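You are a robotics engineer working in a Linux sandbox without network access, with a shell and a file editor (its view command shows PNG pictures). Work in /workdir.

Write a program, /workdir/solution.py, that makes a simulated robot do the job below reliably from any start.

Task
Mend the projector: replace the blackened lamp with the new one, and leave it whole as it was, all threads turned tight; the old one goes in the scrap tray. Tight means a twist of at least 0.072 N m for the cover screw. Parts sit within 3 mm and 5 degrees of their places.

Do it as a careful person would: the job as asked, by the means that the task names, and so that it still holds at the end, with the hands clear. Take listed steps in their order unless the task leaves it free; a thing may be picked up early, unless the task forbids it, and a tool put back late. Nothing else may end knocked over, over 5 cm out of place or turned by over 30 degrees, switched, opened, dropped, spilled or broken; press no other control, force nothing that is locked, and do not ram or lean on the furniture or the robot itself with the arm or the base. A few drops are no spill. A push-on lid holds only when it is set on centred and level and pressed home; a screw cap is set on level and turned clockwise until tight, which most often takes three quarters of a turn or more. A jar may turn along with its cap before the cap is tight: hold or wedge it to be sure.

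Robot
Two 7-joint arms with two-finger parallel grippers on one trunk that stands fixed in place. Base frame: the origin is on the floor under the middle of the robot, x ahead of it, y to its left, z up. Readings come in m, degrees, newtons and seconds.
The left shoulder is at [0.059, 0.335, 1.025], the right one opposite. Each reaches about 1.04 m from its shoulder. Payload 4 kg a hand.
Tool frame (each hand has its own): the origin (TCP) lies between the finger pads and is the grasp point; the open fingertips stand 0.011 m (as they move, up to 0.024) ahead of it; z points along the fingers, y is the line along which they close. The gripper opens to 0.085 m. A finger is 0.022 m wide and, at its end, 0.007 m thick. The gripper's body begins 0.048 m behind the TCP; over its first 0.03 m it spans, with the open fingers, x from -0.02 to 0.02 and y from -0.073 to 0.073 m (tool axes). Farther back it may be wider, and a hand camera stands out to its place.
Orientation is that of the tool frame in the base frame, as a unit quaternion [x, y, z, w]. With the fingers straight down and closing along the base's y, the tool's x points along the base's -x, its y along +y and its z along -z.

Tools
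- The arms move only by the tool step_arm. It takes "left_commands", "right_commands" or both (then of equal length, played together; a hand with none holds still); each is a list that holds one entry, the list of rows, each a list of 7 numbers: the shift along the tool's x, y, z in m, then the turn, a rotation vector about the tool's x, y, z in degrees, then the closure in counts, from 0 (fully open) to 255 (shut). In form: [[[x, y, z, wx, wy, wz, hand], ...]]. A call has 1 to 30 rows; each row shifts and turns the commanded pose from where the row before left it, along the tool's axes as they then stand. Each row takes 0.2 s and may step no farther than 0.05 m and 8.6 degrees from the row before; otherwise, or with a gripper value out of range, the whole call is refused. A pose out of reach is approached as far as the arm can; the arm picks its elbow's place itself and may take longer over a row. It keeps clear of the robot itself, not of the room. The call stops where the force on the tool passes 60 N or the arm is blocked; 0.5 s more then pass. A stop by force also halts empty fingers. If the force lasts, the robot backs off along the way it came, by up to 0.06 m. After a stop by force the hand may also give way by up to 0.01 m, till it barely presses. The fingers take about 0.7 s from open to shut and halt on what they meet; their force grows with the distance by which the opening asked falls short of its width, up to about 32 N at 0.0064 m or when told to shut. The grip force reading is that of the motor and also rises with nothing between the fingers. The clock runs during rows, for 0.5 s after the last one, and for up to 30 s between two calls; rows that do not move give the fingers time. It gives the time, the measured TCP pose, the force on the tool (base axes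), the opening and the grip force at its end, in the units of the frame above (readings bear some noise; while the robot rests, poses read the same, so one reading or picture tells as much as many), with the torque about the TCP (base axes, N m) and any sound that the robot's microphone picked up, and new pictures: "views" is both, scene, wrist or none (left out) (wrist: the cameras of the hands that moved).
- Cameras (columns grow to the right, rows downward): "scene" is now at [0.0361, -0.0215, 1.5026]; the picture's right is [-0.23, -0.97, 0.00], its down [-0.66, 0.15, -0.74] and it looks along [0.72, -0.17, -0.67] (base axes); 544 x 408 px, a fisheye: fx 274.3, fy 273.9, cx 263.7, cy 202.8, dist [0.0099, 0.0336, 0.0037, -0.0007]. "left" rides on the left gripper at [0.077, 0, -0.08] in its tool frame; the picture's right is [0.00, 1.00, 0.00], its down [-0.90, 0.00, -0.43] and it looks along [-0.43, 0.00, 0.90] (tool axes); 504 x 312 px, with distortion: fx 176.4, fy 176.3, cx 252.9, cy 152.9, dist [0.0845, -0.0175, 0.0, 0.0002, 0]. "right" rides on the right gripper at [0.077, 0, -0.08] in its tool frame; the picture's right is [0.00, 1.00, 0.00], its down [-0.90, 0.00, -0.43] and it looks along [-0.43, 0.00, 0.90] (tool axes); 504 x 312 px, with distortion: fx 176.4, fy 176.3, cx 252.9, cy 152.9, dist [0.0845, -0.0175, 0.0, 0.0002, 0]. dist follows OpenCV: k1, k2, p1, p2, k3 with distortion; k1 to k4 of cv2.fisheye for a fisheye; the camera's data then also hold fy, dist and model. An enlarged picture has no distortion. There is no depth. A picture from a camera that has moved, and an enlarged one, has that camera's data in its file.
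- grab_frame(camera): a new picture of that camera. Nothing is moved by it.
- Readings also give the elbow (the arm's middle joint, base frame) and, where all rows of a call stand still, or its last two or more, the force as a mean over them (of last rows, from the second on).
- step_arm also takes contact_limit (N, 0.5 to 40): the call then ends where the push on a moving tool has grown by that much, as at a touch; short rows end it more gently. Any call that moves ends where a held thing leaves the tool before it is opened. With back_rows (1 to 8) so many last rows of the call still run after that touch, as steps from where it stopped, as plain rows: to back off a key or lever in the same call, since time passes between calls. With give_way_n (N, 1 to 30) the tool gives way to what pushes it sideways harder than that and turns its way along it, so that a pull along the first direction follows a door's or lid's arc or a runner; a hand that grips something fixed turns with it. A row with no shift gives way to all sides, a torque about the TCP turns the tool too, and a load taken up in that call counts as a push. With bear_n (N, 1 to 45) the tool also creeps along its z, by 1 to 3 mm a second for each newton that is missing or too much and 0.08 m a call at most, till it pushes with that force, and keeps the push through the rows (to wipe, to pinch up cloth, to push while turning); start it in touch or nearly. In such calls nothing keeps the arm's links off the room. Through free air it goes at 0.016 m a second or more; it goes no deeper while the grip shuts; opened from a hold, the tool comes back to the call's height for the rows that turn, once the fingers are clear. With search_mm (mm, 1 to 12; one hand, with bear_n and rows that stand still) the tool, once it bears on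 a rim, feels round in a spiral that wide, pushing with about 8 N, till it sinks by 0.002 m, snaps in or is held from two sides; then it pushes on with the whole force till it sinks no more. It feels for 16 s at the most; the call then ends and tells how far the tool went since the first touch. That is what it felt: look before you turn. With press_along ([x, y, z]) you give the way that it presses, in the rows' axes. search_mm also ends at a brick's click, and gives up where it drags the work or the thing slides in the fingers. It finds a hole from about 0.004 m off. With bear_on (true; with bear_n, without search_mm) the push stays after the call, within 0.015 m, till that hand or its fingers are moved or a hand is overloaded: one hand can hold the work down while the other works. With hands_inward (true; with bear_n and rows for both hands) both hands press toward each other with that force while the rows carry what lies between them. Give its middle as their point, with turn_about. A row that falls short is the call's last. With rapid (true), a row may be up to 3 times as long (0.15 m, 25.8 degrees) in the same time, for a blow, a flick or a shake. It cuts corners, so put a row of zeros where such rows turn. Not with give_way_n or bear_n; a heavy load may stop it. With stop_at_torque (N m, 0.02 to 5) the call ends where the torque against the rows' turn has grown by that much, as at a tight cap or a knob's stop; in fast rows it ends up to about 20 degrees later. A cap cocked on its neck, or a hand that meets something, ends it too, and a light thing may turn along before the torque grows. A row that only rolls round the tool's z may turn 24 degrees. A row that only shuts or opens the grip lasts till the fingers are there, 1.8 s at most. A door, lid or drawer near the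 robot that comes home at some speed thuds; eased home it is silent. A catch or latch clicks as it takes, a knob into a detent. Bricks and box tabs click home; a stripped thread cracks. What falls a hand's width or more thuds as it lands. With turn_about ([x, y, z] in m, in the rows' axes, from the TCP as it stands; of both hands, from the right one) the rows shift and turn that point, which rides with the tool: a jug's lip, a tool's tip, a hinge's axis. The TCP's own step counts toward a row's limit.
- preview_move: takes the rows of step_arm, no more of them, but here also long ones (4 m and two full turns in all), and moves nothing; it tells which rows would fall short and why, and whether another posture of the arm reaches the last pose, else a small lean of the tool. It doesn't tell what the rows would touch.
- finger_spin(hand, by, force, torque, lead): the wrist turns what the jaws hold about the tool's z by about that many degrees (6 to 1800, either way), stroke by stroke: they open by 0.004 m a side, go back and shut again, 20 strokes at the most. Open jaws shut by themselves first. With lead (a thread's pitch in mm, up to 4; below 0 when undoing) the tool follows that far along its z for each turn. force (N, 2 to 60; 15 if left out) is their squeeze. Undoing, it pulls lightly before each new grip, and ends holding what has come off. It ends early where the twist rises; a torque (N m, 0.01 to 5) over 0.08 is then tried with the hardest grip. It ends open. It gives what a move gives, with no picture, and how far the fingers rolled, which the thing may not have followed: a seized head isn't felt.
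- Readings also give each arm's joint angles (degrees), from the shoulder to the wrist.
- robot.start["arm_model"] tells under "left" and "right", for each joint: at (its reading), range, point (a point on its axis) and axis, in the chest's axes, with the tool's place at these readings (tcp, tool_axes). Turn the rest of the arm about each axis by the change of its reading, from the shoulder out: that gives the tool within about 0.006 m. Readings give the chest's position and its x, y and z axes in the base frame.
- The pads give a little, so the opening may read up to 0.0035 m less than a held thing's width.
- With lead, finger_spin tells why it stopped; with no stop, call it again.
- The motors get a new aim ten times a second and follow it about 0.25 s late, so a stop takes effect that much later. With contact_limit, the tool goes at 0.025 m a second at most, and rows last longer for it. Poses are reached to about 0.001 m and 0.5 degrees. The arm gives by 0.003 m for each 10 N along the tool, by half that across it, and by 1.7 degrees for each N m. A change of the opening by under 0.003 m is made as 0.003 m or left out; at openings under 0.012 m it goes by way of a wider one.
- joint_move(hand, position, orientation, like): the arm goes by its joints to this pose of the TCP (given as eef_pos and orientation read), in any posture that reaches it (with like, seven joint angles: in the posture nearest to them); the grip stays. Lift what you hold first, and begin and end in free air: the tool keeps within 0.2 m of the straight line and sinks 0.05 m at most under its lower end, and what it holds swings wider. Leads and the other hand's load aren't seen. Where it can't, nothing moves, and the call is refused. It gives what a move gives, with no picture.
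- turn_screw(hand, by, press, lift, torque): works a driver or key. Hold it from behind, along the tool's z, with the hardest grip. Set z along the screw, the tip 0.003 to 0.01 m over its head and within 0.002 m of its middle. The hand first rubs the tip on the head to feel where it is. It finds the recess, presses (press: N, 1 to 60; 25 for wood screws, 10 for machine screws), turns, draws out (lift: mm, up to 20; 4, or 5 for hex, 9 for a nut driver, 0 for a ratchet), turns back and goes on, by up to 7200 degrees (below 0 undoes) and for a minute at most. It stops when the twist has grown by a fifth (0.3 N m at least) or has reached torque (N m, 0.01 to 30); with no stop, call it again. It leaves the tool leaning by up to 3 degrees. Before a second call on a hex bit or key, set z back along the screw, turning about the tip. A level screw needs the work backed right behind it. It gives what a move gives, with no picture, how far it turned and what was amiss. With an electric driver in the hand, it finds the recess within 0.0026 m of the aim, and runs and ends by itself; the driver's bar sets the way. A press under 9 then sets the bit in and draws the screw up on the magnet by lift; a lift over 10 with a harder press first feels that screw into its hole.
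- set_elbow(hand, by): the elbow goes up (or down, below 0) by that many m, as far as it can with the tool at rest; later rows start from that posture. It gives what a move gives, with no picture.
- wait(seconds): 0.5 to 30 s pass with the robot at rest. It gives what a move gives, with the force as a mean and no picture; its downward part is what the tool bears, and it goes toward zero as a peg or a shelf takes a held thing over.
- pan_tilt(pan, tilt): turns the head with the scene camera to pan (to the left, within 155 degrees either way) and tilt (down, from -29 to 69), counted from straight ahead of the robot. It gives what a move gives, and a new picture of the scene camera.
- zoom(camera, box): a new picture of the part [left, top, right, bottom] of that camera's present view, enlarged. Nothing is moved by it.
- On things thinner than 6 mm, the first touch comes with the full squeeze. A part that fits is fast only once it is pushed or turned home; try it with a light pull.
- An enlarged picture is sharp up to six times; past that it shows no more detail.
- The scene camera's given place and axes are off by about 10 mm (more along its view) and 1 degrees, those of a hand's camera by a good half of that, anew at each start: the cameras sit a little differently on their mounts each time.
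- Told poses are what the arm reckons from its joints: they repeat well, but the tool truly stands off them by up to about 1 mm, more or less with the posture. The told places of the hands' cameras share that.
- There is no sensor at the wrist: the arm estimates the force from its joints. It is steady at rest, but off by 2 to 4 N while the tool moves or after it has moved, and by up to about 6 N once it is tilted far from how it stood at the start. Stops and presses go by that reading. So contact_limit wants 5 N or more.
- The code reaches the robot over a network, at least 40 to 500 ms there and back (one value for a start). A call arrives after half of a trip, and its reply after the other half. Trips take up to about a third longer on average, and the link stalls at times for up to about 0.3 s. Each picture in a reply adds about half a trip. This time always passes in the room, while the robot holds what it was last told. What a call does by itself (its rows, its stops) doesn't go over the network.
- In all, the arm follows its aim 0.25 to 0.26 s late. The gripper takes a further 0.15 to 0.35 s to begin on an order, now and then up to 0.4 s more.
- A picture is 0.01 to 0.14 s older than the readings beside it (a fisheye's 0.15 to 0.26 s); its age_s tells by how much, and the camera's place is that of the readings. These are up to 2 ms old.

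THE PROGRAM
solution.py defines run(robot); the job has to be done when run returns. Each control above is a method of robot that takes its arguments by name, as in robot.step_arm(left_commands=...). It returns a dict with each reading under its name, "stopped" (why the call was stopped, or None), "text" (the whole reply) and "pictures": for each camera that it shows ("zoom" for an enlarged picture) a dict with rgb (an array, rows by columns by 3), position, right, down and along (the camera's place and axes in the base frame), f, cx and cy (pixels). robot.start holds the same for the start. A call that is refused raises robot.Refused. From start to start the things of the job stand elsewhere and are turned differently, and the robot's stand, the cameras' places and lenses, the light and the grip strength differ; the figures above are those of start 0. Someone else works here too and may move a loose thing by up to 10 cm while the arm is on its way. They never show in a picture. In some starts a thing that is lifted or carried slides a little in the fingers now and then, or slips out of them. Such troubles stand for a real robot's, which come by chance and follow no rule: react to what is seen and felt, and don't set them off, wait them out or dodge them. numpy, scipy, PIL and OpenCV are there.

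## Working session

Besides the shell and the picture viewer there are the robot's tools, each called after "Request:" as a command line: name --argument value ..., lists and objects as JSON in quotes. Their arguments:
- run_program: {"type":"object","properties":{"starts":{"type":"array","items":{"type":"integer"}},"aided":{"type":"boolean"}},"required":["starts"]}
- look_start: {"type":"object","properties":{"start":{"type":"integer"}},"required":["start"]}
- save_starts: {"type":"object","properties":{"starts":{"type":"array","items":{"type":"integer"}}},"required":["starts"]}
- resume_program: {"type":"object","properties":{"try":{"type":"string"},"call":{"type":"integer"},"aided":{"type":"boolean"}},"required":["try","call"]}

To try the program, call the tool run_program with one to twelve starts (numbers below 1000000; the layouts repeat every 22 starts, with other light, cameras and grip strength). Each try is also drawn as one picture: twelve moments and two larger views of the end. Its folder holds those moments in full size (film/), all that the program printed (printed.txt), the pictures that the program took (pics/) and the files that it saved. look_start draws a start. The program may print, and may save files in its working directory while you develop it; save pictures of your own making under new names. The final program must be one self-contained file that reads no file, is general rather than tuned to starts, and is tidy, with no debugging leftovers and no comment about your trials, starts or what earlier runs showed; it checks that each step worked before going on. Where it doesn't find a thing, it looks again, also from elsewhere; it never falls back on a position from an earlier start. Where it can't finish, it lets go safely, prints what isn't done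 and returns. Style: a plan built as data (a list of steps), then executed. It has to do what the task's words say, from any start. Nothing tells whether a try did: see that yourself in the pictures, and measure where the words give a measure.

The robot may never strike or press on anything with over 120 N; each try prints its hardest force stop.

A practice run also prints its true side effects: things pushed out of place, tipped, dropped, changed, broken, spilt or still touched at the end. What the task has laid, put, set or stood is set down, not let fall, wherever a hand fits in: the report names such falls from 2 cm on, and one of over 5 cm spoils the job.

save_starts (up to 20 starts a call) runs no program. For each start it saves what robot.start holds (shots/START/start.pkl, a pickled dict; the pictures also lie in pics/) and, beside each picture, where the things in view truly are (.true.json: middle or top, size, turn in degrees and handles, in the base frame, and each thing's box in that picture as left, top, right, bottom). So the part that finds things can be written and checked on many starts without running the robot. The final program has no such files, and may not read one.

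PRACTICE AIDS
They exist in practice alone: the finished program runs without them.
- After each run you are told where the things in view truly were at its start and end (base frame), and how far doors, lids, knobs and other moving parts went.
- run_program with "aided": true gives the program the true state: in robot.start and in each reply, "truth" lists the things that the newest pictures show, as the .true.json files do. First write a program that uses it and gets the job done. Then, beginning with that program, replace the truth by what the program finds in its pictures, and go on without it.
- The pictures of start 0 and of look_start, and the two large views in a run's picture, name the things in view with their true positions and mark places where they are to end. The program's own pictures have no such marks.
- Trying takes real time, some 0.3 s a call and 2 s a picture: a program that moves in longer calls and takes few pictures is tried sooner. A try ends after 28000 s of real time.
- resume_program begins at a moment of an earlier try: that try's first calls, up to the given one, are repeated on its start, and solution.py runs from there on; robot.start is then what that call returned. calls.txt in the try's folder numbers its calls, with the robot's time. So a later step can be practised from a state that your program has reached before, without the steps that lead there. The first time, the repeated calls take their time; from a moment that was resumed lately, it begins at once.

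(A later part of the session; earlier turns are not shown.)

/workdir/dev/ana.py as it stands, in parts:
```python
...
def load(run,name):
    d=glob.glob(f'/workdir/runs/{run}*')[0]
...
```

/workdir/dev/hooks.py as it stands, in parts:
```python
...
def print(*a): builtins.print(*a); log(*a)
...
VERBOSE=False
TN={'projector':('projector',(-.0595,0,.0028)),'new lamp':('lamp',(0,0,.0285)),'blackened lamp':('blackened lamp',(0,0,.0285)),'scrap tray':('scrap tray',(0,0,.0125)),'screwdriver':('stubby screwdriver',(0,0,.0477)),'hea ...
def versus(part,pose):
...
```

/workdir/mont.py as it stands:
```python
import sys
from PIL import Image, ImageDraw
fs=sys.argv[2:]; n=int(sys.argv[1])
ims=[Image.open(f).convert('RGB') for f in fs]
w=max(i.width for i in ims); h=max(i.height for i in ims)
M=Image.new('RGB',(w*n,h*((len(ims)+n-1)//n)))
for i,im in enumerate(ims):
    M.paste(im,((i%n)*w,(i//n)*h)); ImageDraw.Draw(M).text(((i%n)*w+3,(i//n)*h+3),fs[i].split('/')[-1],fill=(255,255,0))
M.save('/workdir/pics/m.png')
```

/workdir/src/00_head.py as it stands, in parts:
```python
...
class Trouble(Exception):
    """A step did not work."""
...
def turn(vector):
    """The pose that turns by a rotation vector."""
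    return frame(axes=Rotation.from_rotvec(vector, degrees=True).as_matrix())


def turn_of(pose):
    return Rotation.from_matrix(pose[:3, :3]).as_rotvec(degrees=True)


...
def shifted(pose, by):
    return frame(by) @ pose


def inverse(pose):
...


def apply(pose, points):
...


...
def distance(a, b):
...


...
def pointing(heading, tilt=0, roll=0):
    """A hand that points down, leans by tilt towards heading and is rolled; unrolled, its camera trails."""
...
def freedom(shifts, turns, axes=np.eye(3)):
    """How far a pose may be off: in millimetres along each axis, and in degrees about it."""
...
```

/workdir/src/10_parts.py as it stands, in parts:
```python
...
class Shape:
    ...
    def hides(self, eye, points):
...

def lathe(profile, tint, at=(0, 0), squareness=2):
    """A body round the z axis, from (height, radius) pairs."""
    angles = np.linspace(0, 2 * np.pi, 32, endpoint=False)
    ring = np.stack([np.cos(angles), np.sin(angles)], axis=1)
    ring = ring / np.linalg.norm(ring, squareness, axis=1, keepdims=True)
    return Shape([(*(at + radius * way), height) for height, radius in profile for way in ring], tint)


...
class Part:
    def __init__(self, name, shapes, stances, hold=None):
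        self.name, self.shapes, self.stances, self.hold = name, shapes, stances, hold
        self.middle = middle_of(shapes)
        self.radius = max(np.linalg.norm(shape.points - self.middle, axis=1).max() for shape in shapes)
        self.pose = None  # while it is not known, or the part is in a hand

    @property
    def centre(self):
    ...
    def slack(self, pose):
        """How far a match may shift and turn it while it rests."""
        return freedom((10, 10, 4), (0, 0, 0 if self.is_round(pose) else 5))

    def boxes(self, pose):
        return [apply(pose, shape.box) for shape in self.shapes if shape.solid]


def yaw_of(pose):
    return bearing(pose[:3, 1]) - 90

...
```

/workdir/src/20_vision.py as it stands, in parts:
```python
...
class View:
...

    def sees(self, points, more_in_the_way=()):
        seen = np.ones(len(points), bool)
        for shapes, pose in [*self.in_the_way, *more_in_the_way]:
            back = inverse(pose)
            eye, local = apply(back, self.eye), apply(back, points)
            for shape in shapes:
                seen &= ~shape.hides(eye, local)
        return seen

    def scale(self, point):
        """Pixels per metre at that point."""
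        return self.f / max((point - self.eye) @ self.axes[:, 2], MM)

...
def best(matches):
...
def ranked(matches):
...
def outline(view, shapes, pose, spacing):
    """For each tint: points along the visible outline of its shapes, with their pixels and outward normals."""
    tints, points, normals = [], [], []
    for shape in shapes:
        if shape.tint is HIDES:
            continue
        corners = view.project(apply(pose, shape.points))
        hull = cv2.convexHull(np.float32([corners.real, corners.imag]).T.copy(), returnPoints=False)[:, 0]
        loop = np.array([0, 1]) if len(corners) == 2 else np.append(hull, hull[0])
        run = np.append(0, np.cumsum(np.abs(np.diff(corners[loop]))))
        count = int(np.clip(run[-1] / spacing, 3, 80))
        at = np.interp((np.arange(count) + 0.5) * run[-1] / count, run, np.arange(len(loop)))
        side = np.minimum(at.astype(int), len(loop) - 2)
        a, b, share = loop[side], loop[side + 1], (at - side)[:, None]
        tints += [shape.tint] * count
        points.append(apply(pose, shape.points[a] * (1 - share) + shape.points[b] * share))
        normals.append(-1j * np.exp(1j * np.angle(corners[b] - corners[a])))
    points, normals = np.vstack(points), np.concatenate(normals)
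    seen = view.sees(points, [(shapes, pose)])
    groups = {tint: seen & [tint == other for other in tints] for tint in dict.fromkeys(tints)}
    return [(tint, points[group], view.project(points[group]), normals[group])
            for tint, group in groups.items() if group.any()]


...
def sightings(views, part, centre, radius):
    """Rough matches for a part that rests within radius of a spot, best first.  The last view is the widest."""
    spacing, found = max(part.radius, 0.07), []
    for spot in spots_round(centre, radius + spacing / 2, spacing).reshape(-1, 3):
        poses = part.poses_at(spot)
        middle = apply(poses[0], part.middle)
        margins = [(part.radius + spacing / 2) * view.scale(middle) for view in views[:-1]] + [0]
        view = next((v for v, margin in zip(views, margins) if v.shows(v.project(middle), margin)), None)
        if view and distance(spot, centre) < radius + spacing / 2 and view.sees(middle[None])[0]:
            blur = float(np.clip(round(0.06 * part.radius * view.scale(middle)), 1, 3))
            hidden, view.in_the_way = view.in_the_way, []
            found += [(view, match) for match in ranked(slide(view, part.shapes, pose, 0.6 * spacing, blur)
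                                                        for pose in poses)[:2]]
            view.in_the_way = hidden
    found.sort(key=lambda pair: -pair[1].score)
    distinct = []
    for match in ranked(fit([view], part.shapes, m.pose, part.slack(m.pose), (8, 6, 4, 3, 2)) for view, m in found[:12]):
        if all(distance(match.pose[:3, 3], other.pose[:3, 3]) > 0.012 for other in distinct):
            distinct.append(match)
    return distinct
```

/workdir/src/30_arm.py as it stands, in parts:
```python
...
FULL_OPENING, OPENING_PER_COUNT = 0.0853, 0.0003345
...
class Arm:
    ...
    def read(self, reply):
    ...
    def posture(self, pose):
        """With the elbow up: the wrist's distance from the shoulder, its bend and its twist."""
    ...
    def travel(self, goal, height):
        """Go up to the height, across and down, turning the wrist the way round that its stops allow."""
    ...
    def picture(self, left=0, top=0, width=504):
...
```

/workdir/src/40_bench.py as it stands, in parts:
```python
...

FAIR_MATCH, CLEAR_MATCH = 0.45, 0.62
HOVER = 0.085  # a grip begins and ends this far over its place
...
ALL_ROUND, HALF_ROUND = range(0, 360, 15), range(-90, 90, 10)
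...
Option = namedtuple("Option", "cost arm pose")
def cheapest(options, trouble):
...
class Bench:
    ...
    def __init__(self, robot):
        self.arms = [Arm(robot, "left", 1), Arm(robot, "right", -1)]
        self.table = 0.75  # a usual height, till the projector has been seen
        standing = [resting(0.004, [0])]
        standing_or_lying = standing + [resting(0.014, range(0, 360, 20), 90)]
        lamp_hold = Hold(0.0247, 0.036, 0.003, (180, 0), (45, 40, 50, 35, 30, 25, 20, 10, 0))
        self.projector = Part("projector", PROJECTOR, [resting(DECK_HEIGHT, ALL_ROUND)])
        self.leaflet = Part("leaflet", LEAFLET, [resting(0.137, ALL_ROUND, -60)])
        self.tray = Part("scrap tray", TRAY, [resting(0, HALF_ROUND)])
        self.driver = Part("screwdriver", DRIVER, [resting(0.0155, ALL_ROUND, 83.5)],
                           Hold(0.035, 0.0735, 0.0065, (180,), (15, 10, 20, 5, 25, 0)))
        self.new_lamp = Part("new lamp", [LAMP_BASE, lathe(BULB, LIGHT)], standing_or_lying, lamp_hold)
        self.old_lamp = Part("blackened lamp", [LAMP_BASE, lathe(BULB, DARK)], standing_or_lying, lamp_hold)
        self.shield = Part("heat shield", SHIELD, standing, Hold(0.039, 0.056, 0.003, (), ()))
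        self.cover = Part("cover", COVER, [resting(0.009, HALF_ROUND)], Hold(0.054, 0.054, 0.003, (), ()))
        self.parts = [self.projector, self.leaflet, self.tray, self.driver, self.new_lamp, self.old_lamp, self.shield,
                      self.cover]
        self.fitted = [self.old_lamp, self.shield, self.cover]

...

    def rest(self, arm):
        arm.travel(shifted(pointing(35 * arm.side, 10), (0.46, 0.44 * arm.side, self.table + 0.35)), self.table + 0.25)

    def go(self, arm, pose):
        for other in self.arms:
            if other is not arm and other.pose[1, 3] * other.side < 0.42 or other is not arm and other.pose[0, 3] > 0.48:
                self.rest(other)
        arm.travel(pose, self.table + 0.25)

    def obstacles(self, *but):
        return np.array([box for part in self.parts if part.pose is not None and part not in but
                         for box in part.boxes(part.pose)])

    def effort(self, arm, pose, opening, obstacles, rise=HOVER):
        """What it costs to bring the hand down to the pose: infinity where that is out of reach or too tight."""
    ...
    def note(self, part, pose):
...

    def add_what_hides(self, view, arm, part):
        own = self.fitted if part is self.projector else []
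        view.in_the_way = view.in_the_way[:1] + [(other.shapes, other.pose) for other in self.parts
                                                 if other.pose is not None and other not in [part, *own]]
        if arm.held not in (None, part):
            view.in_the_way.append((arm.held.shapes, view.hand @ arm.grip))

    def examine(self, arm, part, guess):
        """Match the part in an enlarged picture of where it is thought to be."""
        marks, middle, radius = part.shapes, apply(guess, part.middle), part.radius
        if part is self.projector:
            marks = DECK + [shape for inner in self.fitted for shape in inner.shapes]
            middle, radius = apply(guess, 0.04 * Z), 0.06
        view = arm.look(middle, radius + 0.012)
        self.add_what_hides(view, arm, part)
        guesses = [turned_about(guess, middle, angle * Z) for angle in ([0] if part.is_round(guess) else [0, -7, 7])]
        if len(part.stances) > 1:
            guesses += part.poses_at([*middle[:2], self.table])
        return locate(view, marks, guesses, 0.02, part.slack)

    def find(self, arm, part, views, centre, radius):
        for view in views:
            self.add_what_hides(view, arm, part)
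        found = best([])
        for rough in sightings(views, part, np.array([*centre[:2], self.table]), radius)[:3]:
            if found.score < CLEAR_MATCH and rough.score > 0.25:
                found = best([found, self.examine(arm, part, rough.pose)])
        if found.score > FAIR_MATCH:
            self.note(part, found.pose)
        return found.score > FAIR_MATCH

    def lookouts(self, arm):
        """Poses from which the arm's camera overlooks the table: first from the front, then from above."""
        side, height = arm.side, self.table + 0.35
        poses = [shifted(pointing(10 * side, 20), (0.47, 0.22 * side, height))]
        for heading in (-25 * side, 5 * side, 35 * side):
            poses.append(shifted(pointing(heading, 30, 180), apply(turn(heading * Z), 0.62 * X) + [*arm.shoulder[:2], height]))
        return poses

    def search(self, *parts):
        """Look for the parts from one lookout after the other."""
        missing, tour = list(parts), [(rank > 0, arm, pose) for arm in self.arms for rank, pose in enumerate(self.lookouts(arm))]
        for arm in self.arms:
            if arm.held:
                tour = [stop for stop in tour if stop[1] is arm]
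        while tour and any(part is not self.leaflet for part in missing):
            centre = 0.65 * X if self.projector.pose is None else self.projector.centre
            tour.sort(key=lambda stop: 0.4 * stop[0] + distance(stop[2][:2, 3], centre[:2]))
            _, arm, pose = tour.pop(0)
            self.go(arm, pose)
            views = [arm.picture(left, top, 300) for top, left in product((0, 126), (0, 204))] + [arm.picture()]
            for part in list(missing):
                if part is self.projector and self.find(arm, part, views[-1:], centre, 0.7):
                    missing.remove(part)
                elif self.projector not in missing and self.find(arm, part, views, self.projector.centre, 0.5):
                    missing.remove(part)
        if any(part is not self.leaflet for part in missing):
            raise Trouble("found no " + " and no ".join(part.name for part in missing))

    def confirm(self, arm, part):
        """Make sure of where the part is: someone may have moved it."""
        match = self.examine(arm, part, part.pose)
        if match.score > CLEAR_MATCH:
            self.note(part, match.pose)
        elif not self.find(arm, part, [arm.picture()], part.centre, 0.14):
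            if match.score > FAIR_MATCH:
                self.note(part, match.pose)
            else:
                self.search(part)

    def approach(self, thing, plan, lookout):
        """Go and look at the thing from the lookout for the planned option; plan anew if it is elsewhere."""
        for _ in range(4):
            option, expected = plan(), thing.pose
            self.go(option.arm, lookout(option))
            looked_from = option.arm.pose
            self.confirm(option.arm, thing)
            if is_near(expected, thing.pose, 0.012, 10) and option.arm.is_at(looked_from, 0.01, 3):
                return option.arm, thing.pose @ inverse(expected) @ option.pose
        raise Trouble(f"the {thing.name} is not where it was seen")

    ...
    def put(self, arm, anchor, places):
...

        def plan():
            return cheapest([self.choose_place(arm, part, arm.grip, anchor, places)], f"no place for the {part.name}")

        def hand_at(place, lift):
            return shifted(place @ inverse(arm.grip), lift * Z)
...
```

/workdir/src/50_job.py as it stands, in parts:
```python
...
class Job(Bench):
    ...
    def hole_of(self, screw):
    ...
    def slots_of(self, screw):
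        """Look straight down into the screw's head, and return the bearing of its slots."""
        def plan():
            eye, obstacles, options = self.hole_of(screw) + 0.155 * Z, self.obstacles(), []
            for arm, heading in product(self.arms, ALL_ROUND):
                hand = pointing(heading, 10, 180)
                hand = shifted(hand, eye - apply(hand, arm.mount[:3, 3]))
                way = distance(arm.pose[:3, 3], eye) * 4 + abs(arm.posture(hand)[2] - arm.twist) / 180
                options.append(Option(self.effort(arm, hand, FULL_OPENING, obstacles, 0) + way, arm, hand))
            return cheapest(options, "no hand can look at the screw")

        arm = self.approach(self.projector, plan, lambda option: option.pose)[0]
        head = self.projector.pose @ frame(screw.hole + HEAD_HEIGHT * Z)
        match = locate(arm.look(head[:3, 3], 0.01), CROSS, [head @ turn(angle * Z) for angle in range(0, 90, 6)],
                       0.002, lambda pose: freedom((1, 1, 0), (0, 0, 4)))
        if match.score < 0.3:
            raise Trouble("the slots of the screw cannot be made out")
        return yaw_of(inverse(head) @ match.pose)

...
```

View /workdir/pics/m.png

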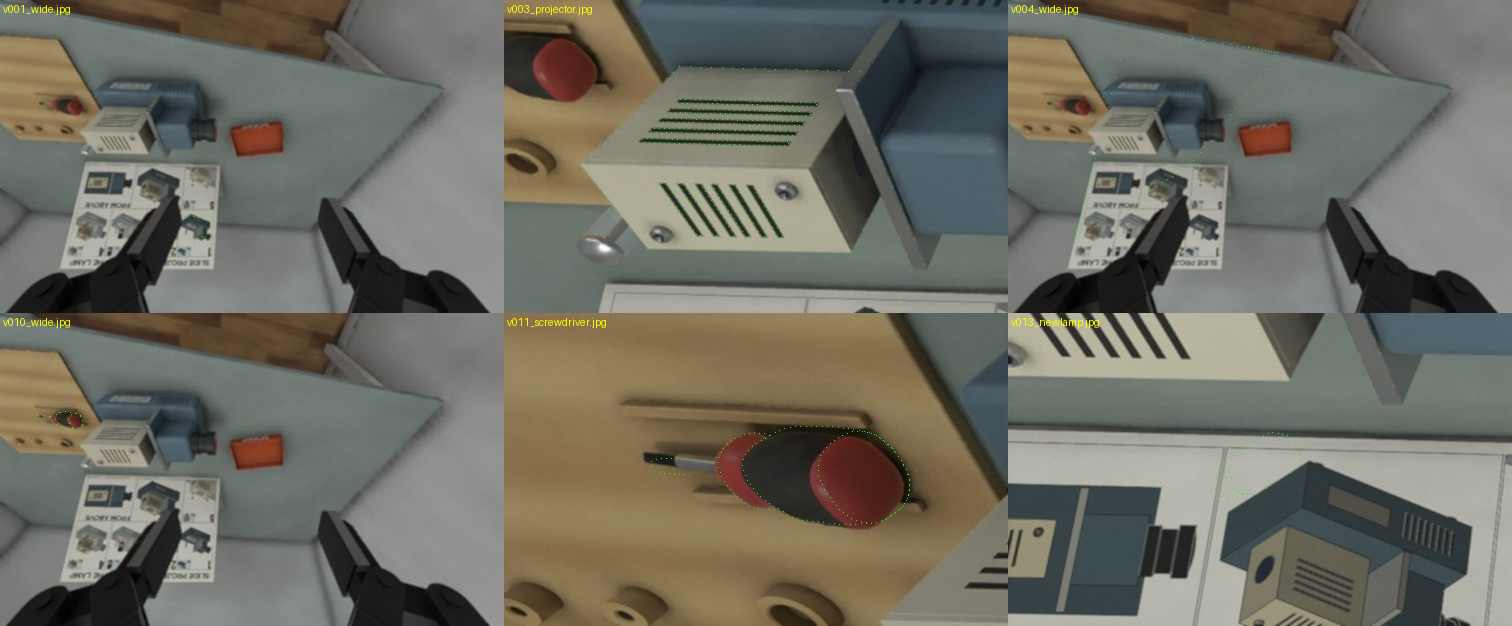

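```bash
cd /workdir && python3 - <<'E'
import re
def sub(f,a,b,n=1):
    s=open(f).read(); assert s.count(a)>=1,(f,a); open(f,'w').write(s.replace(a,b) if n==0 else s.replace(a,b,n))
sub('src/00_head.py','''.as_matrix())




def gap''','''.as_matrix())


def gap''')
sub('src/10_parts.py','freedom((10, 10, 4), (0','freedom((10, 10, 0.7), (0')
sub('src/10_parts.py','''        self.pose = None  # while it is not known, or the part is in a hand
''','''        self.pose = None  # while it is not known, or the part is in a hand
        self.origin = None  # where it was last picked up
''')
sub('src/10_parts.py','''def lathe(''','''def in_sight(eye, points, in_the_way):
    """Which of the points can be seen past the (shapes, pose) pairs."""
    seen = np.ones(len(points), bool)
    for shapes, pose in in_the_way:
        back = inverse(pose)
        local_eye, local_points = apply(back, eye), apply(back, points)
        for shape in shapes:
            seen &= ~shape.hides(local_eye, local_points)
    return seen


def lathe(''')
s=open('src/20_vision.py').read()
a=s.index('    def sees('); b=s.index('    def scale(')
s=s[:a]+s[b:]
s=s.replace('view.sees(points, [(shapes, pose)])','in_sight(view.eye, points, [*view.in_the_way, (shapes, pose)])')
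s=s.replace('''        if view and distance(spot, centre) < radius + spacing / 2 and view.sees(middle[None])[0]:
''','''        if view and distance(spot, centre) < radius + spacing / 2 and part.share_in_sight(
                poses[0], view.eye, view.in_the_way) > 0.3:
''')
open('src/20_vision.py','w').write(s)
sub('src/10_parts.py','''        return [apply(pose, shape.box) for shape in self.shapes if shape.solid]
''','''        return [apply(pose, shape.box) for shape in self.shapes if shape.solid]

    def share_in_sight(self, pose, eye, in_the_way):
        return in_sight(eye, np.vstack(self.boxes(pose)), in_the_way).mean()
''')
s=open('src/40_bench.py').read()
s=s.replace('FAIR_MATCH, CLEAR_MATCH = 0.45, 0.62','FAIR_MATCH, CLEAR_MATCH, SURE_MATCH = 0.45, 0.62, 0.88')
a=s.index('    def rest('); b=s.index('    def obstacles(')
s=s[:a]+'''    def rest(self, arm):
        arm.travel(shifted(pointing(35 * arm.side, 10), (0.46, 0.44 * arm.side, self.table + 0.35)), self.table + 0.25)

    def go(self, arm, pose):
        """One arm works at a time: the other one first goes out of its way."""
        if self.at_work not in (None, arm):
            self.rest(self.at_work)
        self.at_work = arm
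        arm.travel(pose, self.table + 0.25)

    def usable_arms(self):
        return [arm for arm in self.arms if arm.held] or self.arms

'''+s[b:]
s=s.replace('''        self.table = 0.75 ''','''        self.at_work = None
        self.table = 0.75 ''')
a=s.index('    def add_what_hides('); b=s.index('    def examine(')
s=s[:a]+'''    def what_hides(self, part):
        own = self.fitted if part is self.projector else []
        return [(other.shapes, other.pose) for other in self.parts if other.pose is not None and other not in [part, *own]]

    def add_what_hides(self, view, arm, part):
        view.in_the_way = view.in_the_way[:1] + self.what_hides(part)
        if arm.held not in (None, part):
            view.in_the_way.append((arm.held.shapes, view.hand @ arm.grip))

    def viewpoint(self, part, pose, point, away, slants):
        """The easiest hand pose for a clear look at a point of the part, from that far and at one of the slants."""
        obstacles, hiding, options = self.obstacles(), self.what_hides(part), []
        for arm, heading, slant in product(self.usable_arms(), ALL_ROUND, slants):
            eye, hand = point - away * pointing(heading, slant)[:3, 2], pointing(heading, slant + 10, 180)
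            hand = shifted(hand, eye - apply(hand, arm.mount[:3, 3]))
            cost = self.effort(arm, hand, FULL_OPENING, obstacles, 0) + slants.index(slant)
            if cost < np.inf:
                cost += 2 * distance(arm.pose[:3, 3], eye) + abs(arm.posture(hand)[2] - arm.twist) / 180
                options.append(Option(cost + 6 * (1 - part.share_in_sight(pose, eye, hiding)), arm, hand))
        return cheapest(options, f"no hand can look at the {part.name}")

'''+s[b:]
a=s.index('    def find('); b=s.index('    def lookouts(')
s=s[:a]+'''    def candidates(self, arm, part, views, centre, radius):
        """What looks like the part in the views, and still does so when enlarged; best first."""
        for view in views:
            self.add_what_hides(view, arm, part)
        found = []
        for rough in sightings(views, part, np.array([*centre[:2], self.table]), radius)[:3]:
            if best(found).score < SURE_MATCH and rough.score > 0.25:
                found.append(self.examine(arm, part, rough.pose))
        return [match for match in ranked(found) if match.score > FAIR_MATCH]

    def verify(self, part, matches):
        """Go close to each of the matches, till one of them proves to be the part."""
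        for match in matches:
            try:
                option = self.viewpoint(part, match.pose, apply(match.pose, part.middle), 0.22 + 2 * part.radius, (30, 45, 15))
            except Trouble:
                continue
            self.go(option.arm, option.pose)
            match = self.examine(option.arm, part, match.pose)
            if match.score > CLEAR_MATCH:
                self.note(part, match.pose)
                return True
        return False

'''+s[b:]
a=s.index('    def search('); b=s.index('    def approach(')
s=s[:a]+'''    def search(self, *parts):
        """Look for the parts from one lookout after the other.  The leaflet only matters if it is in view."""
        missing = list(parts)
        tour = [Option(0.4 * (rank > 0), arm, pose) for arm in self.usable_arms() for rank, pose in enumerate(self.lookouts(arm))]
        while any(part is not self.leaflet for part in missing):
            if not tour:
                raise Trouble("found no " + " and no ".join(part.name for part in missing))
            centre = 0.65 * X if self.projector.pose is None else self.projector.centre
            tour.sort(key=lambda stop: stop.cost + distance(stop.pose[:2, 3], centre[:2]))
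            _, arm, pose = tour.pop(0)
            self.go(arm, pose)
            views = [arm.picture(left, top, 300) for top, left in product((0, 126), (0, 204))] + [arm.picture()]
            doubtful = {}
            for part in list(missing):
                if part is self.projector:
                    matches = self.candidates(arm, part, views[-1:], centre, 0.7)
                else:
                    matches = [] if self.projector in missing else self.candidates(arm, part, views, self.projector.centre, 0.5)
                if best(matches).score > SURE_MATCH:
                    self.note(part, matches[0].pose)
                    missing.remove(part)
                elif part is not self.leaflet:
                    doubtful[part] = matches
            for part, matches in doubtful.items():
                if self.verify(part, [match for match in matches if match.score > CLEAR_MATCH or len(tour) < 7]):
                    missing.remove(part)

    def confirm(self, arm, part):
        """Make sure of where the part is: someone may have moved it."""
        match = self.examine(arm, part, part.pose)
        if match.score > CLEAR_MATCH:
            self.note(part, match.pose)
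        elif not self.verify(part, self.candidates(arm, part, [arm.picture()], part.centre, 0.14) + [match]):
            self.search(part)

'''+s[b:]
open('src/40_bench.py','w').write(s)
s=open('src/50_job.py').read()
a=s.index('        def plan():\n            eye, obst'); b=s.index('        arm = self.approach(self.projector, plan, lambda option: option.pose)[0]')
s=s[:a]+'''        def plan():
            return self.viewpoint(self.projector, self.projector.pose, self.hole_of(screw), 0.155, (0,))

'''+s[b:]
open('src/50_job.py','w').write(s)
E
grep -n "sees(" src/*.py; sed -i 's/stubby screwdriver/stubby screwdriver/' dev/hooks.py; python3 - <<'E'
import json,glob
n=set()
for f in glob.glob('/workdir/shots/*/pics/*.true.json')[:60]:
    d=json.load(open(f)); d=d if isinstance(d,list) else d.get('things',d)
    for t in d: n.add(t['name'])
print(n)
E
./build.sh dev 'KEEP=lambda i:i<3'
```

```text
{'projector', 'cover screw', 'stubby screwdriver', 'scrap tray', 'projector board', 'lamp cover', 'lamp'}
1370 solution.py
```

Request:
run_program --starts '[0,1,13,2]' --aided true

```text
start 0: the program ran to its end; ended at 156 s after 108 calls; force stops 0; side effects: pj driver is still touched; picture: runs/030_start0/film.png
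truly, at the start (base frame, m): projector middle [0.638, 0.055, 0.81], turned -82.0 degrees; lamp middle [0.787, -0.163, 0.776], turned 168.0 degrees; lamp cover middle [0.646, -0.004, 0.843], turned -82.0 degrees; cover screw middle [0.666, -0.038, 0.882], turned -82.0 degrees; cover screw middle [0.626, 0.03, 0.882], turned -82.0 degrees; scrap tray top [0.707, 0.282, 0.744], turned -72.0 degrees; scrap tray middle [0.707, 0.282, 0.752], turned -72.0 degrees; stubby screwdriver middle [0.673, -0.19, 0.764], turned -84.0 degrees; projector board middle [0.675, -0.25, 0.75], turned -84.0 degrees
truly, at the end (base frame, m): projector middle [0.638, 0.055, 0.81], turned -82.0 degrees; lamp middle [0.788, -0.163, 0.776], turned 168.0 degrees; lamp cover middle [0.646, -0.004, 0.843], turned -82.0 degrees; cover screw middle [0.666, -0.038, 0.882], turned -36.0 degrees; cover screw middle [0.626, 0.03, 0.882], turned -82.0 degrees; scrap tray top [0.707, 0.282, 0.744], turned -72.0 degrees; stubby screwdriver middle [0.417, 0.011, 1.15], turned 15.0 degrees
Could not break the cover screws loose: the projector is not where it was seen.

start 1: the program ran to its end; ended at 316 s after 222 calls; force stops 0; side effects: none; picture: runs/030_start1/film.png
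truly, at the start (base frame, m): projector middle [0.535, 0.442, 0.81], turned -62.0 degrees; lamp middle [0.819, 0.433, 0.776], turned -78.0 degrees; lamp cover middle [0.562, 0.389, 0.843], turned -62.0 degrees; cover screw middle [0.532, 0.414, 0.882], turned -62.0 degrees; scrap tray top [0.437, 0.664, 0.744], turned -56.0 degrees; scrap tray middle [0.437, 0.664, 0.752], turned -56.0 degrees; stubby screwdriver middle [0.755, 0.325, 0.764], turned -50.0 degrees
truly, at the end (base frame, m): projector middle [0.535, 0.442, 0.81], turned -62.0 degrees; lamp middle [0.817, 0.432, 0.776], turned -77.0 degrees; lamp cover middle [0.562, 0.389, 0.843], turned -62.0 degrees; cover screw middle [0.532, 0.414, 0.882], turned -25.0 degrees; scrap tray top [0.437, 0.664, 0.744], turned -56.0 degrees; scrap tray middle [0.437, 0.664, 0.752], turned -56.0 degrees; stubby screwdriver middle [0.755, 0.326, 0.765], turned -51.0 degrees; projector board middle [0.789, 0.274, 0.75], turned -50.0 degrees; projector leaflet middle [0.817, 0.742, 0.873], turned -64.0 degrees
The projector is mended.

start 13: the program ran to its end; ended at 78 s after 63 calls; force stops 0; side effects: none; picture: runs/030_start13/film.png
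truly, at the start (base frame, m): projector middle [0.701, 0.141, 0.81], turned -77.0 degrees; lamp middle [0.594, -0.044, 0.776], turned 70.0 degrees; lamp cover middle [0.714, 0.083, 0.843], turned -77.0 degrees; scrap tray top [0.724, 0.377, 0.744], turned -110.0 degrees; stubby screwdriver middle [0.655, -0.092, 0.764], turned -89.0 degrees; projector board middle [0.651, -0.152, 0.75], turned -89.0 degrees
truly, at the end (base frame, m): projector middle [0.701, 0.141, 0.81], turned -77.0 degrees; lamp middle [0.594, -0.044, 0.776], turned 70.0 degrees; lamp cover middle [0.714, 0.083, 0.843], turned -77.0 degrees; cover screw middle [0.691, 0.115, 0.882], turned -77.0 degrees; scrap tray top [0.724, 0.377, 0.744], turned -110.0 degrees; stubby screwdriver middle [0.655, -0.092, 0.764], turned -89.0 degrees; scrap tray middle [0.724, 0.377, 0.752], turned -110.0 degrees; projector board middle [0.651, -0.152, 0.75], turned -89.0 degrees; projector leaflet middle [0.975, 0.17, 0.873], turned -91.0 degrees
Could not break the cover screws loose: no hand can take the screwdriver to its place.

start 2: the program ran to its end; ended at 274 s after 184 calls; force stops 0; side effects: none; picture: runs/030_start2/film.png
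truly, at the start (base frame, m): projector middle [0.596, 0.149, 0.81], turned -76.0 degrees; lamp middle [0.843, -0.049, 0.752], turned -90.0 degrees; lamp cover middle [0.611, 0.091, 0.843], turned -76.0 degrees; cover screw middle [0.587, 0.123, 0.882], turned -76.0 degrees; scrap tray top [0.671, 0.38, 0.744], turned -122.0 degrees; scrap tray middle [0.671, 0.38, 0.752], turned -122.0 degrees
truly, at the end (base frame, m): projector middle [0.596, 0.149, 0.81], turned -76.0 degrees; lamp middle [0.843, -0.049, 0.752], turned -90.0 degrees; lamp cover middle [0.611, 0.091, 0.843], turned -76.0 degrees; cover screw middle [0.587, 0.123, 0.882], turned -29.0 degrees; scrap tray top [0.671, 0.38, 0.744], turned -122.0 degrees; scrap tray middle [0.671, 0.38, 0.752], turned -122.0 degrees; stubby screwdriver middle [0.656, -0.108, 0.764], turned -88.0 degrees; projector leaflet middle [0.959, 0.153, 0.873], turned -103.0 degrees; projector board middle [0.651, -0.169, 0.75], turned -89.0 degrees
The projector is mended.
```

```bash
cd /workdir && cut -c1-260 runs/030_start0/log.txt; echo; cut -c1-230 runs/030_start13/log.txt | tail -22
```

```text
    0 c0 STEP set up the hand cameras real 0
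    2 c4   mount left [ 1.7 -3.4  2.2] [-0.11  0.22  0.21] 0.99
    6 c8   mount right [-2.3  3.3  0.6] [-0.01  0.65 -0.68] 0.98
    6 c8 STEP find the projector, the scrap tray, the screwdriver and the new lamp real 5
    9 c14   sightings projector 1.2s v001 [(0.62, [0.631, 0.055, 0.825]), (0.54, [0.636, 0.059, 0.825]), (0.46, [0.924, -0.314, 0.825])]
    9 c15   examine left projector v002 score 0.97 [ 0.6435 -0.0011  0.8124] d 0.48 err [-2.8  2.9  5.2] yaw -82.0/-82.0 tilt 0.0/0
    9 c15   sightings leaflet 0.4s v003 [(0.99, [0.939, -0.016, 0.88]), (0.42, [1.16, -0.129, 0.881]), (0.34, [1.138, -0.302, 0.881])]
    9 c16   examine left leaflet v004 score 0.99 [ 0.9384 -0.0163  0.8803] d 0.66 
    9 c16   sightings scrap tray 0.8s v005 [(0.98, [0.704, 0.28, 0.757])]
    9 c17   examine left scrap tray v006 score 0.97 [0.7064 0.2816 0.7446] d 0.53 err [-0.6 -0.4  5.1] yaw -70.4/-72.0 tilt 0.0/0
    9 c17   sightings screwdriver 3.0s v007 [(0.96, [0.67, -0.189, 0.766]), (0.55, [0.664, -0.143, 0.766]), (0.55, [0.672, -0.148, 0.766])]
    9 c18   examine left screwdriver v008 score 0.59 [ 0.6774 -0.2333  0.7603] d 0.66 no truth
    9 c19   examine left screwdriver v009 score 0.29 [ 0.664  -0.1054  0.7607] d 0.57 no truth
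    9 c20   examine left screwdriver v010 score 0.37 [ 0.6918 -0.1026  0.7606] d 0.59 no truth
    9 c20   sightings new lamp 1.9s v011 [(0.76, [0.536, -0.129, 0.778]), (0.69, [0.719, -0.192, 0.759]), (0.68, [0.657, -0.125, 0.759])]
    9 c21   examine left new lamp v012 score 0.35 [ 0.5353 -0.1256  0.7492] d 0.54 err [-251.7   37.4    1.7] yaw 0.0/168.0 tilt 0.0/0
    9 c22   examine left new lamp v013 score 0.45 [ 0.7283 -0.1645  0.7592] d 0.64 err [-69.8 -27.7 -16.8] yaw -112.8/168.0 tilt 90.0/0
    9 c23   examine left new lamp v014 score 0.50 [ 0.685  -0.1168  0.7592] d 0.59 err [-130.2   42.3  -16.8] yaw -172.3/168.0 tilt 90.0/0
   26 c30   sightings screwdriver 2.0s v015 [(0.84, [0.667, -0.191, 0.766]), (0.83, [0.671, -0.189, 0.766]), (0.75, [0.657, -0.189, 0.766])]
   26 c31   examine right screwdriver v016 score 0.65 [ 0.6851 -0.2341  0.7603] d 0.50 err [-2.1  1.1  1.7] yaw 107.4/-84.0 tilt 83.5/0
   26 c32   examine right screwdriver v017 score 0.67 [ 0.6853 -0.2341  0.7603] d 0.50 err [-2.   1.1  1.7] yaw 107.6/-84.0 tilt 83.5/0
   26 c33   examine right screwdriver v018 score 0.53 [ 0.6567 -0.237   0.7606] d 0.48 err [-11.6   0.1   2. ] yaw 84.2/-84.0 tilt 83.5/0
   26 c33   sightings new lamp 1.2s v019 [(0.83, [0.784, -0.164, 0.778]), (0.82, [0.801, -0.162, 0.759]), (0.68, [0.654, -0.132, 0.759])]
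   26 c34   examine right new lamp v020 score 0.75 [ 0.7852 -0.1631  0.749 ] d 0.58 err [-1.8 -0.1  1.5] yaw 0.0/168.0 tilt 0.0/0
   26 c35   examine right new lamp v021 score 0.73 [ 0.7756 -0.1644  0.7591] d 0.56 err [ 16.9   2.5 -16.9] yaw 7.9/168.0 tilt 90.0/0
   26 c36   examine right new lamp v022 score 0.44 [ 0.6818 -0.1285  0.7592] d 0.50 err [-133.6   31.6  -16.8] yaw -174.1/168.0 tilt 90.0/0
   39 c39   examine right screwdriver v023 score 0.77 [ 0.6748 -0.2383  0.7594] d 0.31 err [-3.2 -1.2  0.8] yaw 96.1/-84.0 tilt 83.5/0
   44 c43   examine right new lamp v024 score 0.71 [ 0.7863 -0.1633  0.7488] d 0.30 err [-0.7 -0.3  1.3] yaw 0.0/168.0 tilt 0.0/0
   44 c43 STEP break the cover screws loose real 45
   50 c47   examine right projector v025 score 0.99 [ 0.6455 -0.0038  0.8074] d 0.24 err [-0.6  0.1  0.2] yaw -82.2/-82.0 tilt 0.0/0
   50 c48   slots 0 v026 score 0.82 bearing 7.4 off [-0.1  0.6] true [8.0] [(-82.0, 0, 0.887, [0.6, -0.1])]
   55 c52   examine right projector v027 score 0.98 [ 0.6454 -0.0037  0.8071] d 0.24 err [-0.8  0.2 -0.1] yaw -82.1/-82.0 tilt 0.0/0
   55 c53   slots 1 v028 score 0.86 bearing 8.5 off [ 0.3 -0.7] true [8.0] [(-82.0, 0, 0.887, [0.5, -0.4])]
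   55 c53   grasp screwdriver cost 0.0 right [ 0.6667 -0.1621  0.7815] tilt 15 posture [   0.653   67.973 -113.264]
   64 c57   examine right screwdriver v029 score 0.78 [ 0.6767 -0.236   0.7578] d 0.21 err [-1.   1.2 -0.8] yaw 95.7/-84.0 tilt 83.5/0
   81 c67   taken screwdriver w 0.0356 g 32.0 j [36.0, 59.2, 37.1, 51.8, -16.8, 77.9, -94.3]
   85 c70   examine right projector v030 score 0.98 [ 0.6458 -0.0027  0.807 ] d 0.21 err [-0.4  1.3 -0.2] yaw -82.2/-82.0 tilt 0.0/0
   85 c71     preview every row is in reach
   92 c74   examine right projector v031 score 0.96 [ 0.6465 -0.0036  0.8075] d 0.17 err [0.3 0.4 0.3] yaw -82.1/-82.0 tilt 0.0/0
   92 c75   grip screwdriver v032 scores [0.83 0.85 0.85 0.85] origin moved [-0.9  0.2  2.7] turn [-0.1  0.1  0.3] w 0.0356 new err [ 3.6 -0.1  0.6] yaw -5.4/-178.0 tilt 0.3/83 old err [0.7 0.2 0.8] yaw -5.3/-178.0 tilt 0.5/83
  101 c81     right 11 {'contact_limit': 5} [0.65, -0.0352, 0.9647] F [0.2, 0.4, 0.3] w 0.0356 g 31.6 j [89, 66, 75, 109, -154, 7, -94] stopped in row 10 (right hand): the force on the tool changed by as mu 
  107 c82     right 25 {'bear_n': 6} [0.6558, -0.0494, 0.9643] F [-3.7, 0.7, 3.9] w 0.0356 g 31.6 j [52, 65, 76, 114, -136, 95, -64]  
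  115 c88   examine right projector v033 score 0.17 [0.6331 0.01   0.8075] d 0.18 err [-20.7  12.3   0.3] yaw -74.6/-82.0 tilt 0.0/0
  115 c89   sightings projector 0.2s v034 [(0.24, [0.551, 0.331, 0.816]), (0.11, [0.635, 0.442, 0.815]), (0.09, [0.565, 0.279, 0.816])]
  121 c91   examine right projector v035 score 0.99 [ 0.6448 -0.0035  0.8075] d 0.53 err [-1.4  0.4  0.3] yaw -82.1/-82.0 tilt 0.0/0
  126 c93   examine right projector v036 score 0.13 [0.6289 0.0162 0.8075] d 0.18 err [-24.6  18.6   0.3] yaw -74.9/-82.0 tilt 0.0/0
  126 c94   sightings projector 0.2s v037 [(0.29, [0.652, 0.225, 0.815]), (0.25, [0.613, 0.241, 0.816]), (0.07, [1.056, 0.457, 0.815])]
  126 c95   examine right projector v038 score 0.10 [0.7305 0.2659 0.8074] d 0.40 err [ 33.  210.    0.2] yaw 0.9/-82.0 tilt 0.0/0
  133 c97   examine right projector v039 score 0.81 [0.6442 0.0044 0.8076] d 0.53 err [-2.   8.3  0.4] yaw -82.1/-82.0 tilt 0.0/0
  138 c99   examine right projector v040 score 0.26 [0.6434 0.0111 0.8076] d 0.17 err [-2.  15.2  0.4] yaw -82.9/-82.0 tilt 0.0/0
  138 c100   sightings projector 0.2s v041 [(0.25, [0.602, 0.267, 0.816]), (0.23, [0.693, 0.316, 0.815]), (0.11, [0.148, 0.468, 0.816])]
  138 c101   examine right projector v042 score 0.01 [0.5888 0.2685 0.8077] d 0.38 err [-52.5 154.1   0.5] yaw 86.8/-82.0 tilt 0.0/0
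  144 c103   examine right projector v043 score 0.99 [ 0.6452 -0.0033  0.8076] d 0.52 err [-1.1  0.6  0.4] yaw -82.1/-82.0 tilt 0.0/0
  149 c105   examine right projector v044 score 0.33 [0.6437 0.0121 0.8074] d 0.18 err [-2.8 16.   0.2] yaw -81.8/-82.0 tilt 0.0/0
  149 c106   sightings projector 0.2s v045 [(0.22, [0.634, 0.238, 0.816]), (0.2, [0.696, 0.332, 0.815]), (0.14, [0.098, 0.607, 0.816])]
  155 c108   examine right projector v046 score 0.99 [ 0.6449 -0.0033  0.8075] d 0.52 err [-1.4  0.6  0.3] yaw -82.1/-82.0 tilt 0.0/0
  155 c108 TROUBLE the projector is not where it was seen ['drive_screws', 'drive', 'approach']
  155 c108 Could not break the cover screws loose: the projector is not where it was seen.
  155 c108 END real 169

   30 c30   examine left scrap tray v019 score 0.92 [0.7215 0.3802 0.7443] d 0.40 err [-2.5  3.2  4.8] yaw 70.6/-110.0 tilt 0.0/0
   40 c34   examine right new lamp v020 score 0.68 [ 0.5945 -0.0436  0.7487] d 0.30 err [0.5 0.4 1.2] yaw 0.0/70.0 tilt 0.0/0
   45 c41   sightings leaflet 0.4s v021 [(0.52, [1.286, -0.166, 0.881]), (0.52, [1.181, 0.379, 0.881]), (0.44, [1.246, -0.262, 0.881])]
   45 c42   examine right leaflet v022 score 0.38 [ 1.2191 -0.1932  0.8818] d 0.89 
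   45 c43   examine right leaflet v023 score 0.39 [1.1353 0.3367 0.8821] d 0.97 
   45 c44   examine right leaflet v024 score 0.40 [ 1.2202 -0.2648  0.882 ] d 0.89 
   45 c44   sightings screwdriver 2.5s v025 [(0.92, [0.65, -0.092, 0.766]), (0.57, [0.926, 0.236, 0.766]), (0.53, [1.089, 0.367, 0.766])]
   45 c45   examine right screwdriver v026 score 0.75 [ 0.6505 -0.1389  0.7603] d 0.48 err [-4.   0.4  1.7] yaw 89.4/-89.0 tilt 83.5/0
   45 c46   examine right screwdriver v027 score 0.23 [0.9031 0.1988 0.7606] d 0.77 err [270.7 332.5   2. ] yaw 61.5/-89.0 tilt 83.5/0
   45 c47   examine right screwdriver v028 score 0.33 [1.1326 0.386  0.7606] d 1.04 err [434.6 457.9   2. ] yaw -154.9/-89.0 tilt 83.5/0
   58 c50   examine right screwdriver v029 score 0.81 [ 0.6538 -0.1404  0.7597] d 0.30 err [-1.4 -1.   1.1] yaw 90.2/-89.0 tilt 83.5/0
   58 c50 STEP break the cover screws loose real 55
   70 c54     left 3 {} [0.6853, 0.0895, 0.9953] F [-0.4, -0.1, 0.1] w 0.0852 g 0.2 j [175, -65, 90, 48, 71, 95, -1]  left hand out of reach, approached as far as the arm can: row 1 (row 1: joint 1 at its end (1 is at the shoulder
   71 c56   examine left projector v030 score 0.99 [0.7141 0.0834 0.8076] d 0.24 err [-0.4  0.3  0.4] yaw -76.9/-77.0 tilt 0.0/0
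   71 c57   slots 0 v031 score 0.85 bearing 13.5 off [-0.4  0.5] true [13.0] [(-77.0, 0, 0.887, [-0.0, -0.2])]
   73 c58     left 2 {} [0.6877, 0.0899, 0.9801] F [-1.0, -0.6, 1.9] w 0.0852 g 0.0 j [176, -66, 91, 49, 72, 95, -1]  left hand out of reach, approached as far as the arm can: row 1 (row 1: joint 1 at its end (1 is at the shoulder
   74 c59     left 2 {} [0.6875, 0.0899, 0.9848] F [-0.7, -1.8, 1.8] w 0.0852 g 0.0 j [176, -66, 91, 48, 71, 95, -2]  left hand out of reach, approached as far as the arm can: row 1 (row 1: joint 1 at its end (1 is at the shoulder
   77 c62   examine left projector v032 score 0.99 [0.714  0.0835 0.8072] d 0.24 err [-0.6  0.4 -0. ] yaw -76.8/-77.0 tilt 0.0/0
   77 c63   slots 1 v033 score 0.88 bearing 12.7 off [ 0.2 -0.5] true [13.0] [(-77.0, 0, 0.887, [-0.0, -0.6])]
   77 c63 TROUBLE no hand can take the screwdriver to its place ['drive_screws', 'g', 'take', 'approach', '<lambda>', 'g', 'choose_grasp', 'cheapest']
   77 c63 Could not break the cover screws loose: no hand can take the screwdriver to its place.
   77 c63 END real 69
```

```bash
cd /workdir && cd runs/030_start0 && python3 ../../mont.py 3 v026*.jpg v029*.jpg v030*.jpg v031*.jpg v032*.jpg v033*.jpg v034*.jpg v036*.jpg v024*.jpg; cd ../..; cut -c1-250 runs/030_start13/log.txt | head -24; head -c 1500 runs/030_start13/calls.txt
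```

```text
    0 c0 STEP set up the hand cameras real 0
    2 c4   mount left [-8.1  2.4  7.7] [-0.09 -0.09  0.11] 0.99
    7 c8   mount right [-4.9  1.1  1.8] [-0.34 -0.1   0.02] 0.98
    7 c8 STEP find the projector, the scrap tray, the screwdriver and the new lamp real 6
   10 c14   sightings projector 1.2s v001 [(0.78, [0.693, 0.14, 0.825]), (0.53, [0.75, 0.161, 0.825]), (0.4, [0.755, 0.195, 0.825])]
   10 c15   examine left projector v002 score 0.96 [0.7107 0.0856 0.8124] d 0.48 err [-3.9  2.5  5.2] yaw -76.8/-77.0 tilt 0.0/0
   10 c15   sightings leaflet 0.5s v003 [(0.98, [0.949, 0.168, 0.88]), (0.45, [0.947, 0.302, 0.88]), (0.43, [1.213, -0.233, 0.881])]
   10 c16   examine left leaflet v004 score 0.86 [0.948  0.1685 0.8807] d 0.63 
   10 c17   examine left leaflet v005 score 0.38 [0.9474 0.2798 0.8814] d 0.63 
   10 c18   examine left leaflet v006 score 0.36 [ 1.2095 -0.2154  0.8822] d 0.96 
   10 c18   sightings scrap tray 1.7s v007 [(0.99, [0.722, 0.377, 0.757]), (0.61, [0.696, 0.366, 0.758]), (0.61, [0.738, 0.35, 0.758])]
   10 c19   examine left scrap tray v008 score 0.88 [0.7224 0.377  0.7448] d 0.56 no truth
   10 c20   examine left scrap tray v009 score 0.46 [0.6979 0.3754 0.7453] d 0.54 no truth
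   10 c21   examine left scrap tray v010 score 0.51 [0.7389 0.3612 0.7456] d 0.56 no truth
   10 c21   sightings screwdriver 3.6s v011 [(0.88, [0.653, -0.088, 0.766]), (0.62, [1.098, 0.263, 0.766]), (0.52, [1.098, 0.275, 0.766])]
   10 c22   examine left screwdriver v012 score 0.60 [ 0.6579 -0.1349  0.7604] d 0.58 no truth
   10 c23   examine left screwdriver v013 score 0.39 [1.143  0.2557 0.7607] d 0.86 no truth
   10 c24   examine left screwdriver v014 score 0.35 [1.1458 0.2728 0.7608] d 0.86 no truth
   10 c24   sightings new lamp 2.0s v015 [(0.75, [0.596, -0.043, 0.778]), (0.73, [0.525, -0.021, 0.778]), (0.58, [0.582, -0.066, 0.759])]
   10 c25   examine left new lamp v016 score 0.76 [ 0.5965 -0.0435  0.749 ] d 0.51 err [2.5 0.5 1.5] yaw 0.0/70.0 tilt 0.0/0
   10 c26   examine left new lamp v017 score 0.45 [ 0.5261 -0.0203  0.7492] d 0.47 err [-67.9  23.7   1.7] yaw 0.0/70.0 tilt 0.0/0
   10 c27   examine left new lamp v018 score 0.28 [ 0.5805 -0.0331  0.7592] d 0.49 err [-12.8 -17.6 -16.8] yaw -88.5/70.0 tilt 90.0/0
   30 c30   examine left scrap tray v019 score 0.92 [0.7215 0.3802 0.7443] d 0.40 err [-2.5  3.2  4.8] yaw 70.6/-110.0 tilt 0.0/0
   40 c34   examine right new lamp v020 score 0.68 [ 0.5945 -0.0436  0.7487] d 0.30 err [0.5 0.4 1.2] yaw 0.0/70.0 tilt 0.0/0
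1 2.4 s step_arm
2 2.7 s zoom
3 3.0 s zoom
4 3.3 s zoom
5 6.6 s step_arm
6 6.8 s zoom
7 7.2 s zoom
8 7.5 s zoom
9 10.1 s step_arm
10 10.3 s zoom
11 10.6 s zoom
12 10.9 s zoom
13 11.2 s zoom
14 11.5 s zoom
15 12.9 s zoom
16 14.0 s zoom
17 14.3 s zoom
18 14.6 s zoom
19 16.1 s zoom
20 16.4 s zoom
21 16.7 s zoom
22 20.3 s zoom
23 20.7 s zoom
24 21.1 s zoom
25 23.3 s zoom
26 23.7 s zoom
27 24.1 s zoom
28 29.0 s step_arm
29 30.1 s step_arm
30 30.3 s zoom
31 34.7 s step_arm
32 38.0 s step_arm
33 39.5 s step_arm
34 39.7 s zoom
35 41.4 s step_arm
36 45.1 s step_arm
37 45.4 s zoom
38 45.7 s zoom
39 46.0 s zoom
40 46.3 s zoom
41 46.6 s zoom
42 47.3 s zoom
43 47.9 s zoom
44 48.2 s zoom
45 51.0 s zoom
46 51.4 s zoom
47 51.8 s zoom
48 56.1 s step_arm
49 57.5 s step_arm
50 57.7 s zoom
51 59.2 s step_arm
52 62.7 s step_arm
53 68.7 s step_arm
54 69.6 s step_arm
55 70.9 s step_arm
56 71.1 s zoom
57 71.7 s zoom
58 72.8 s step_arm
59 73.7 s step_arm
60 75.6 s step_arm
61 76.9 s step_arm
62 77.2 s zoom
63 77.8 s zoom
```

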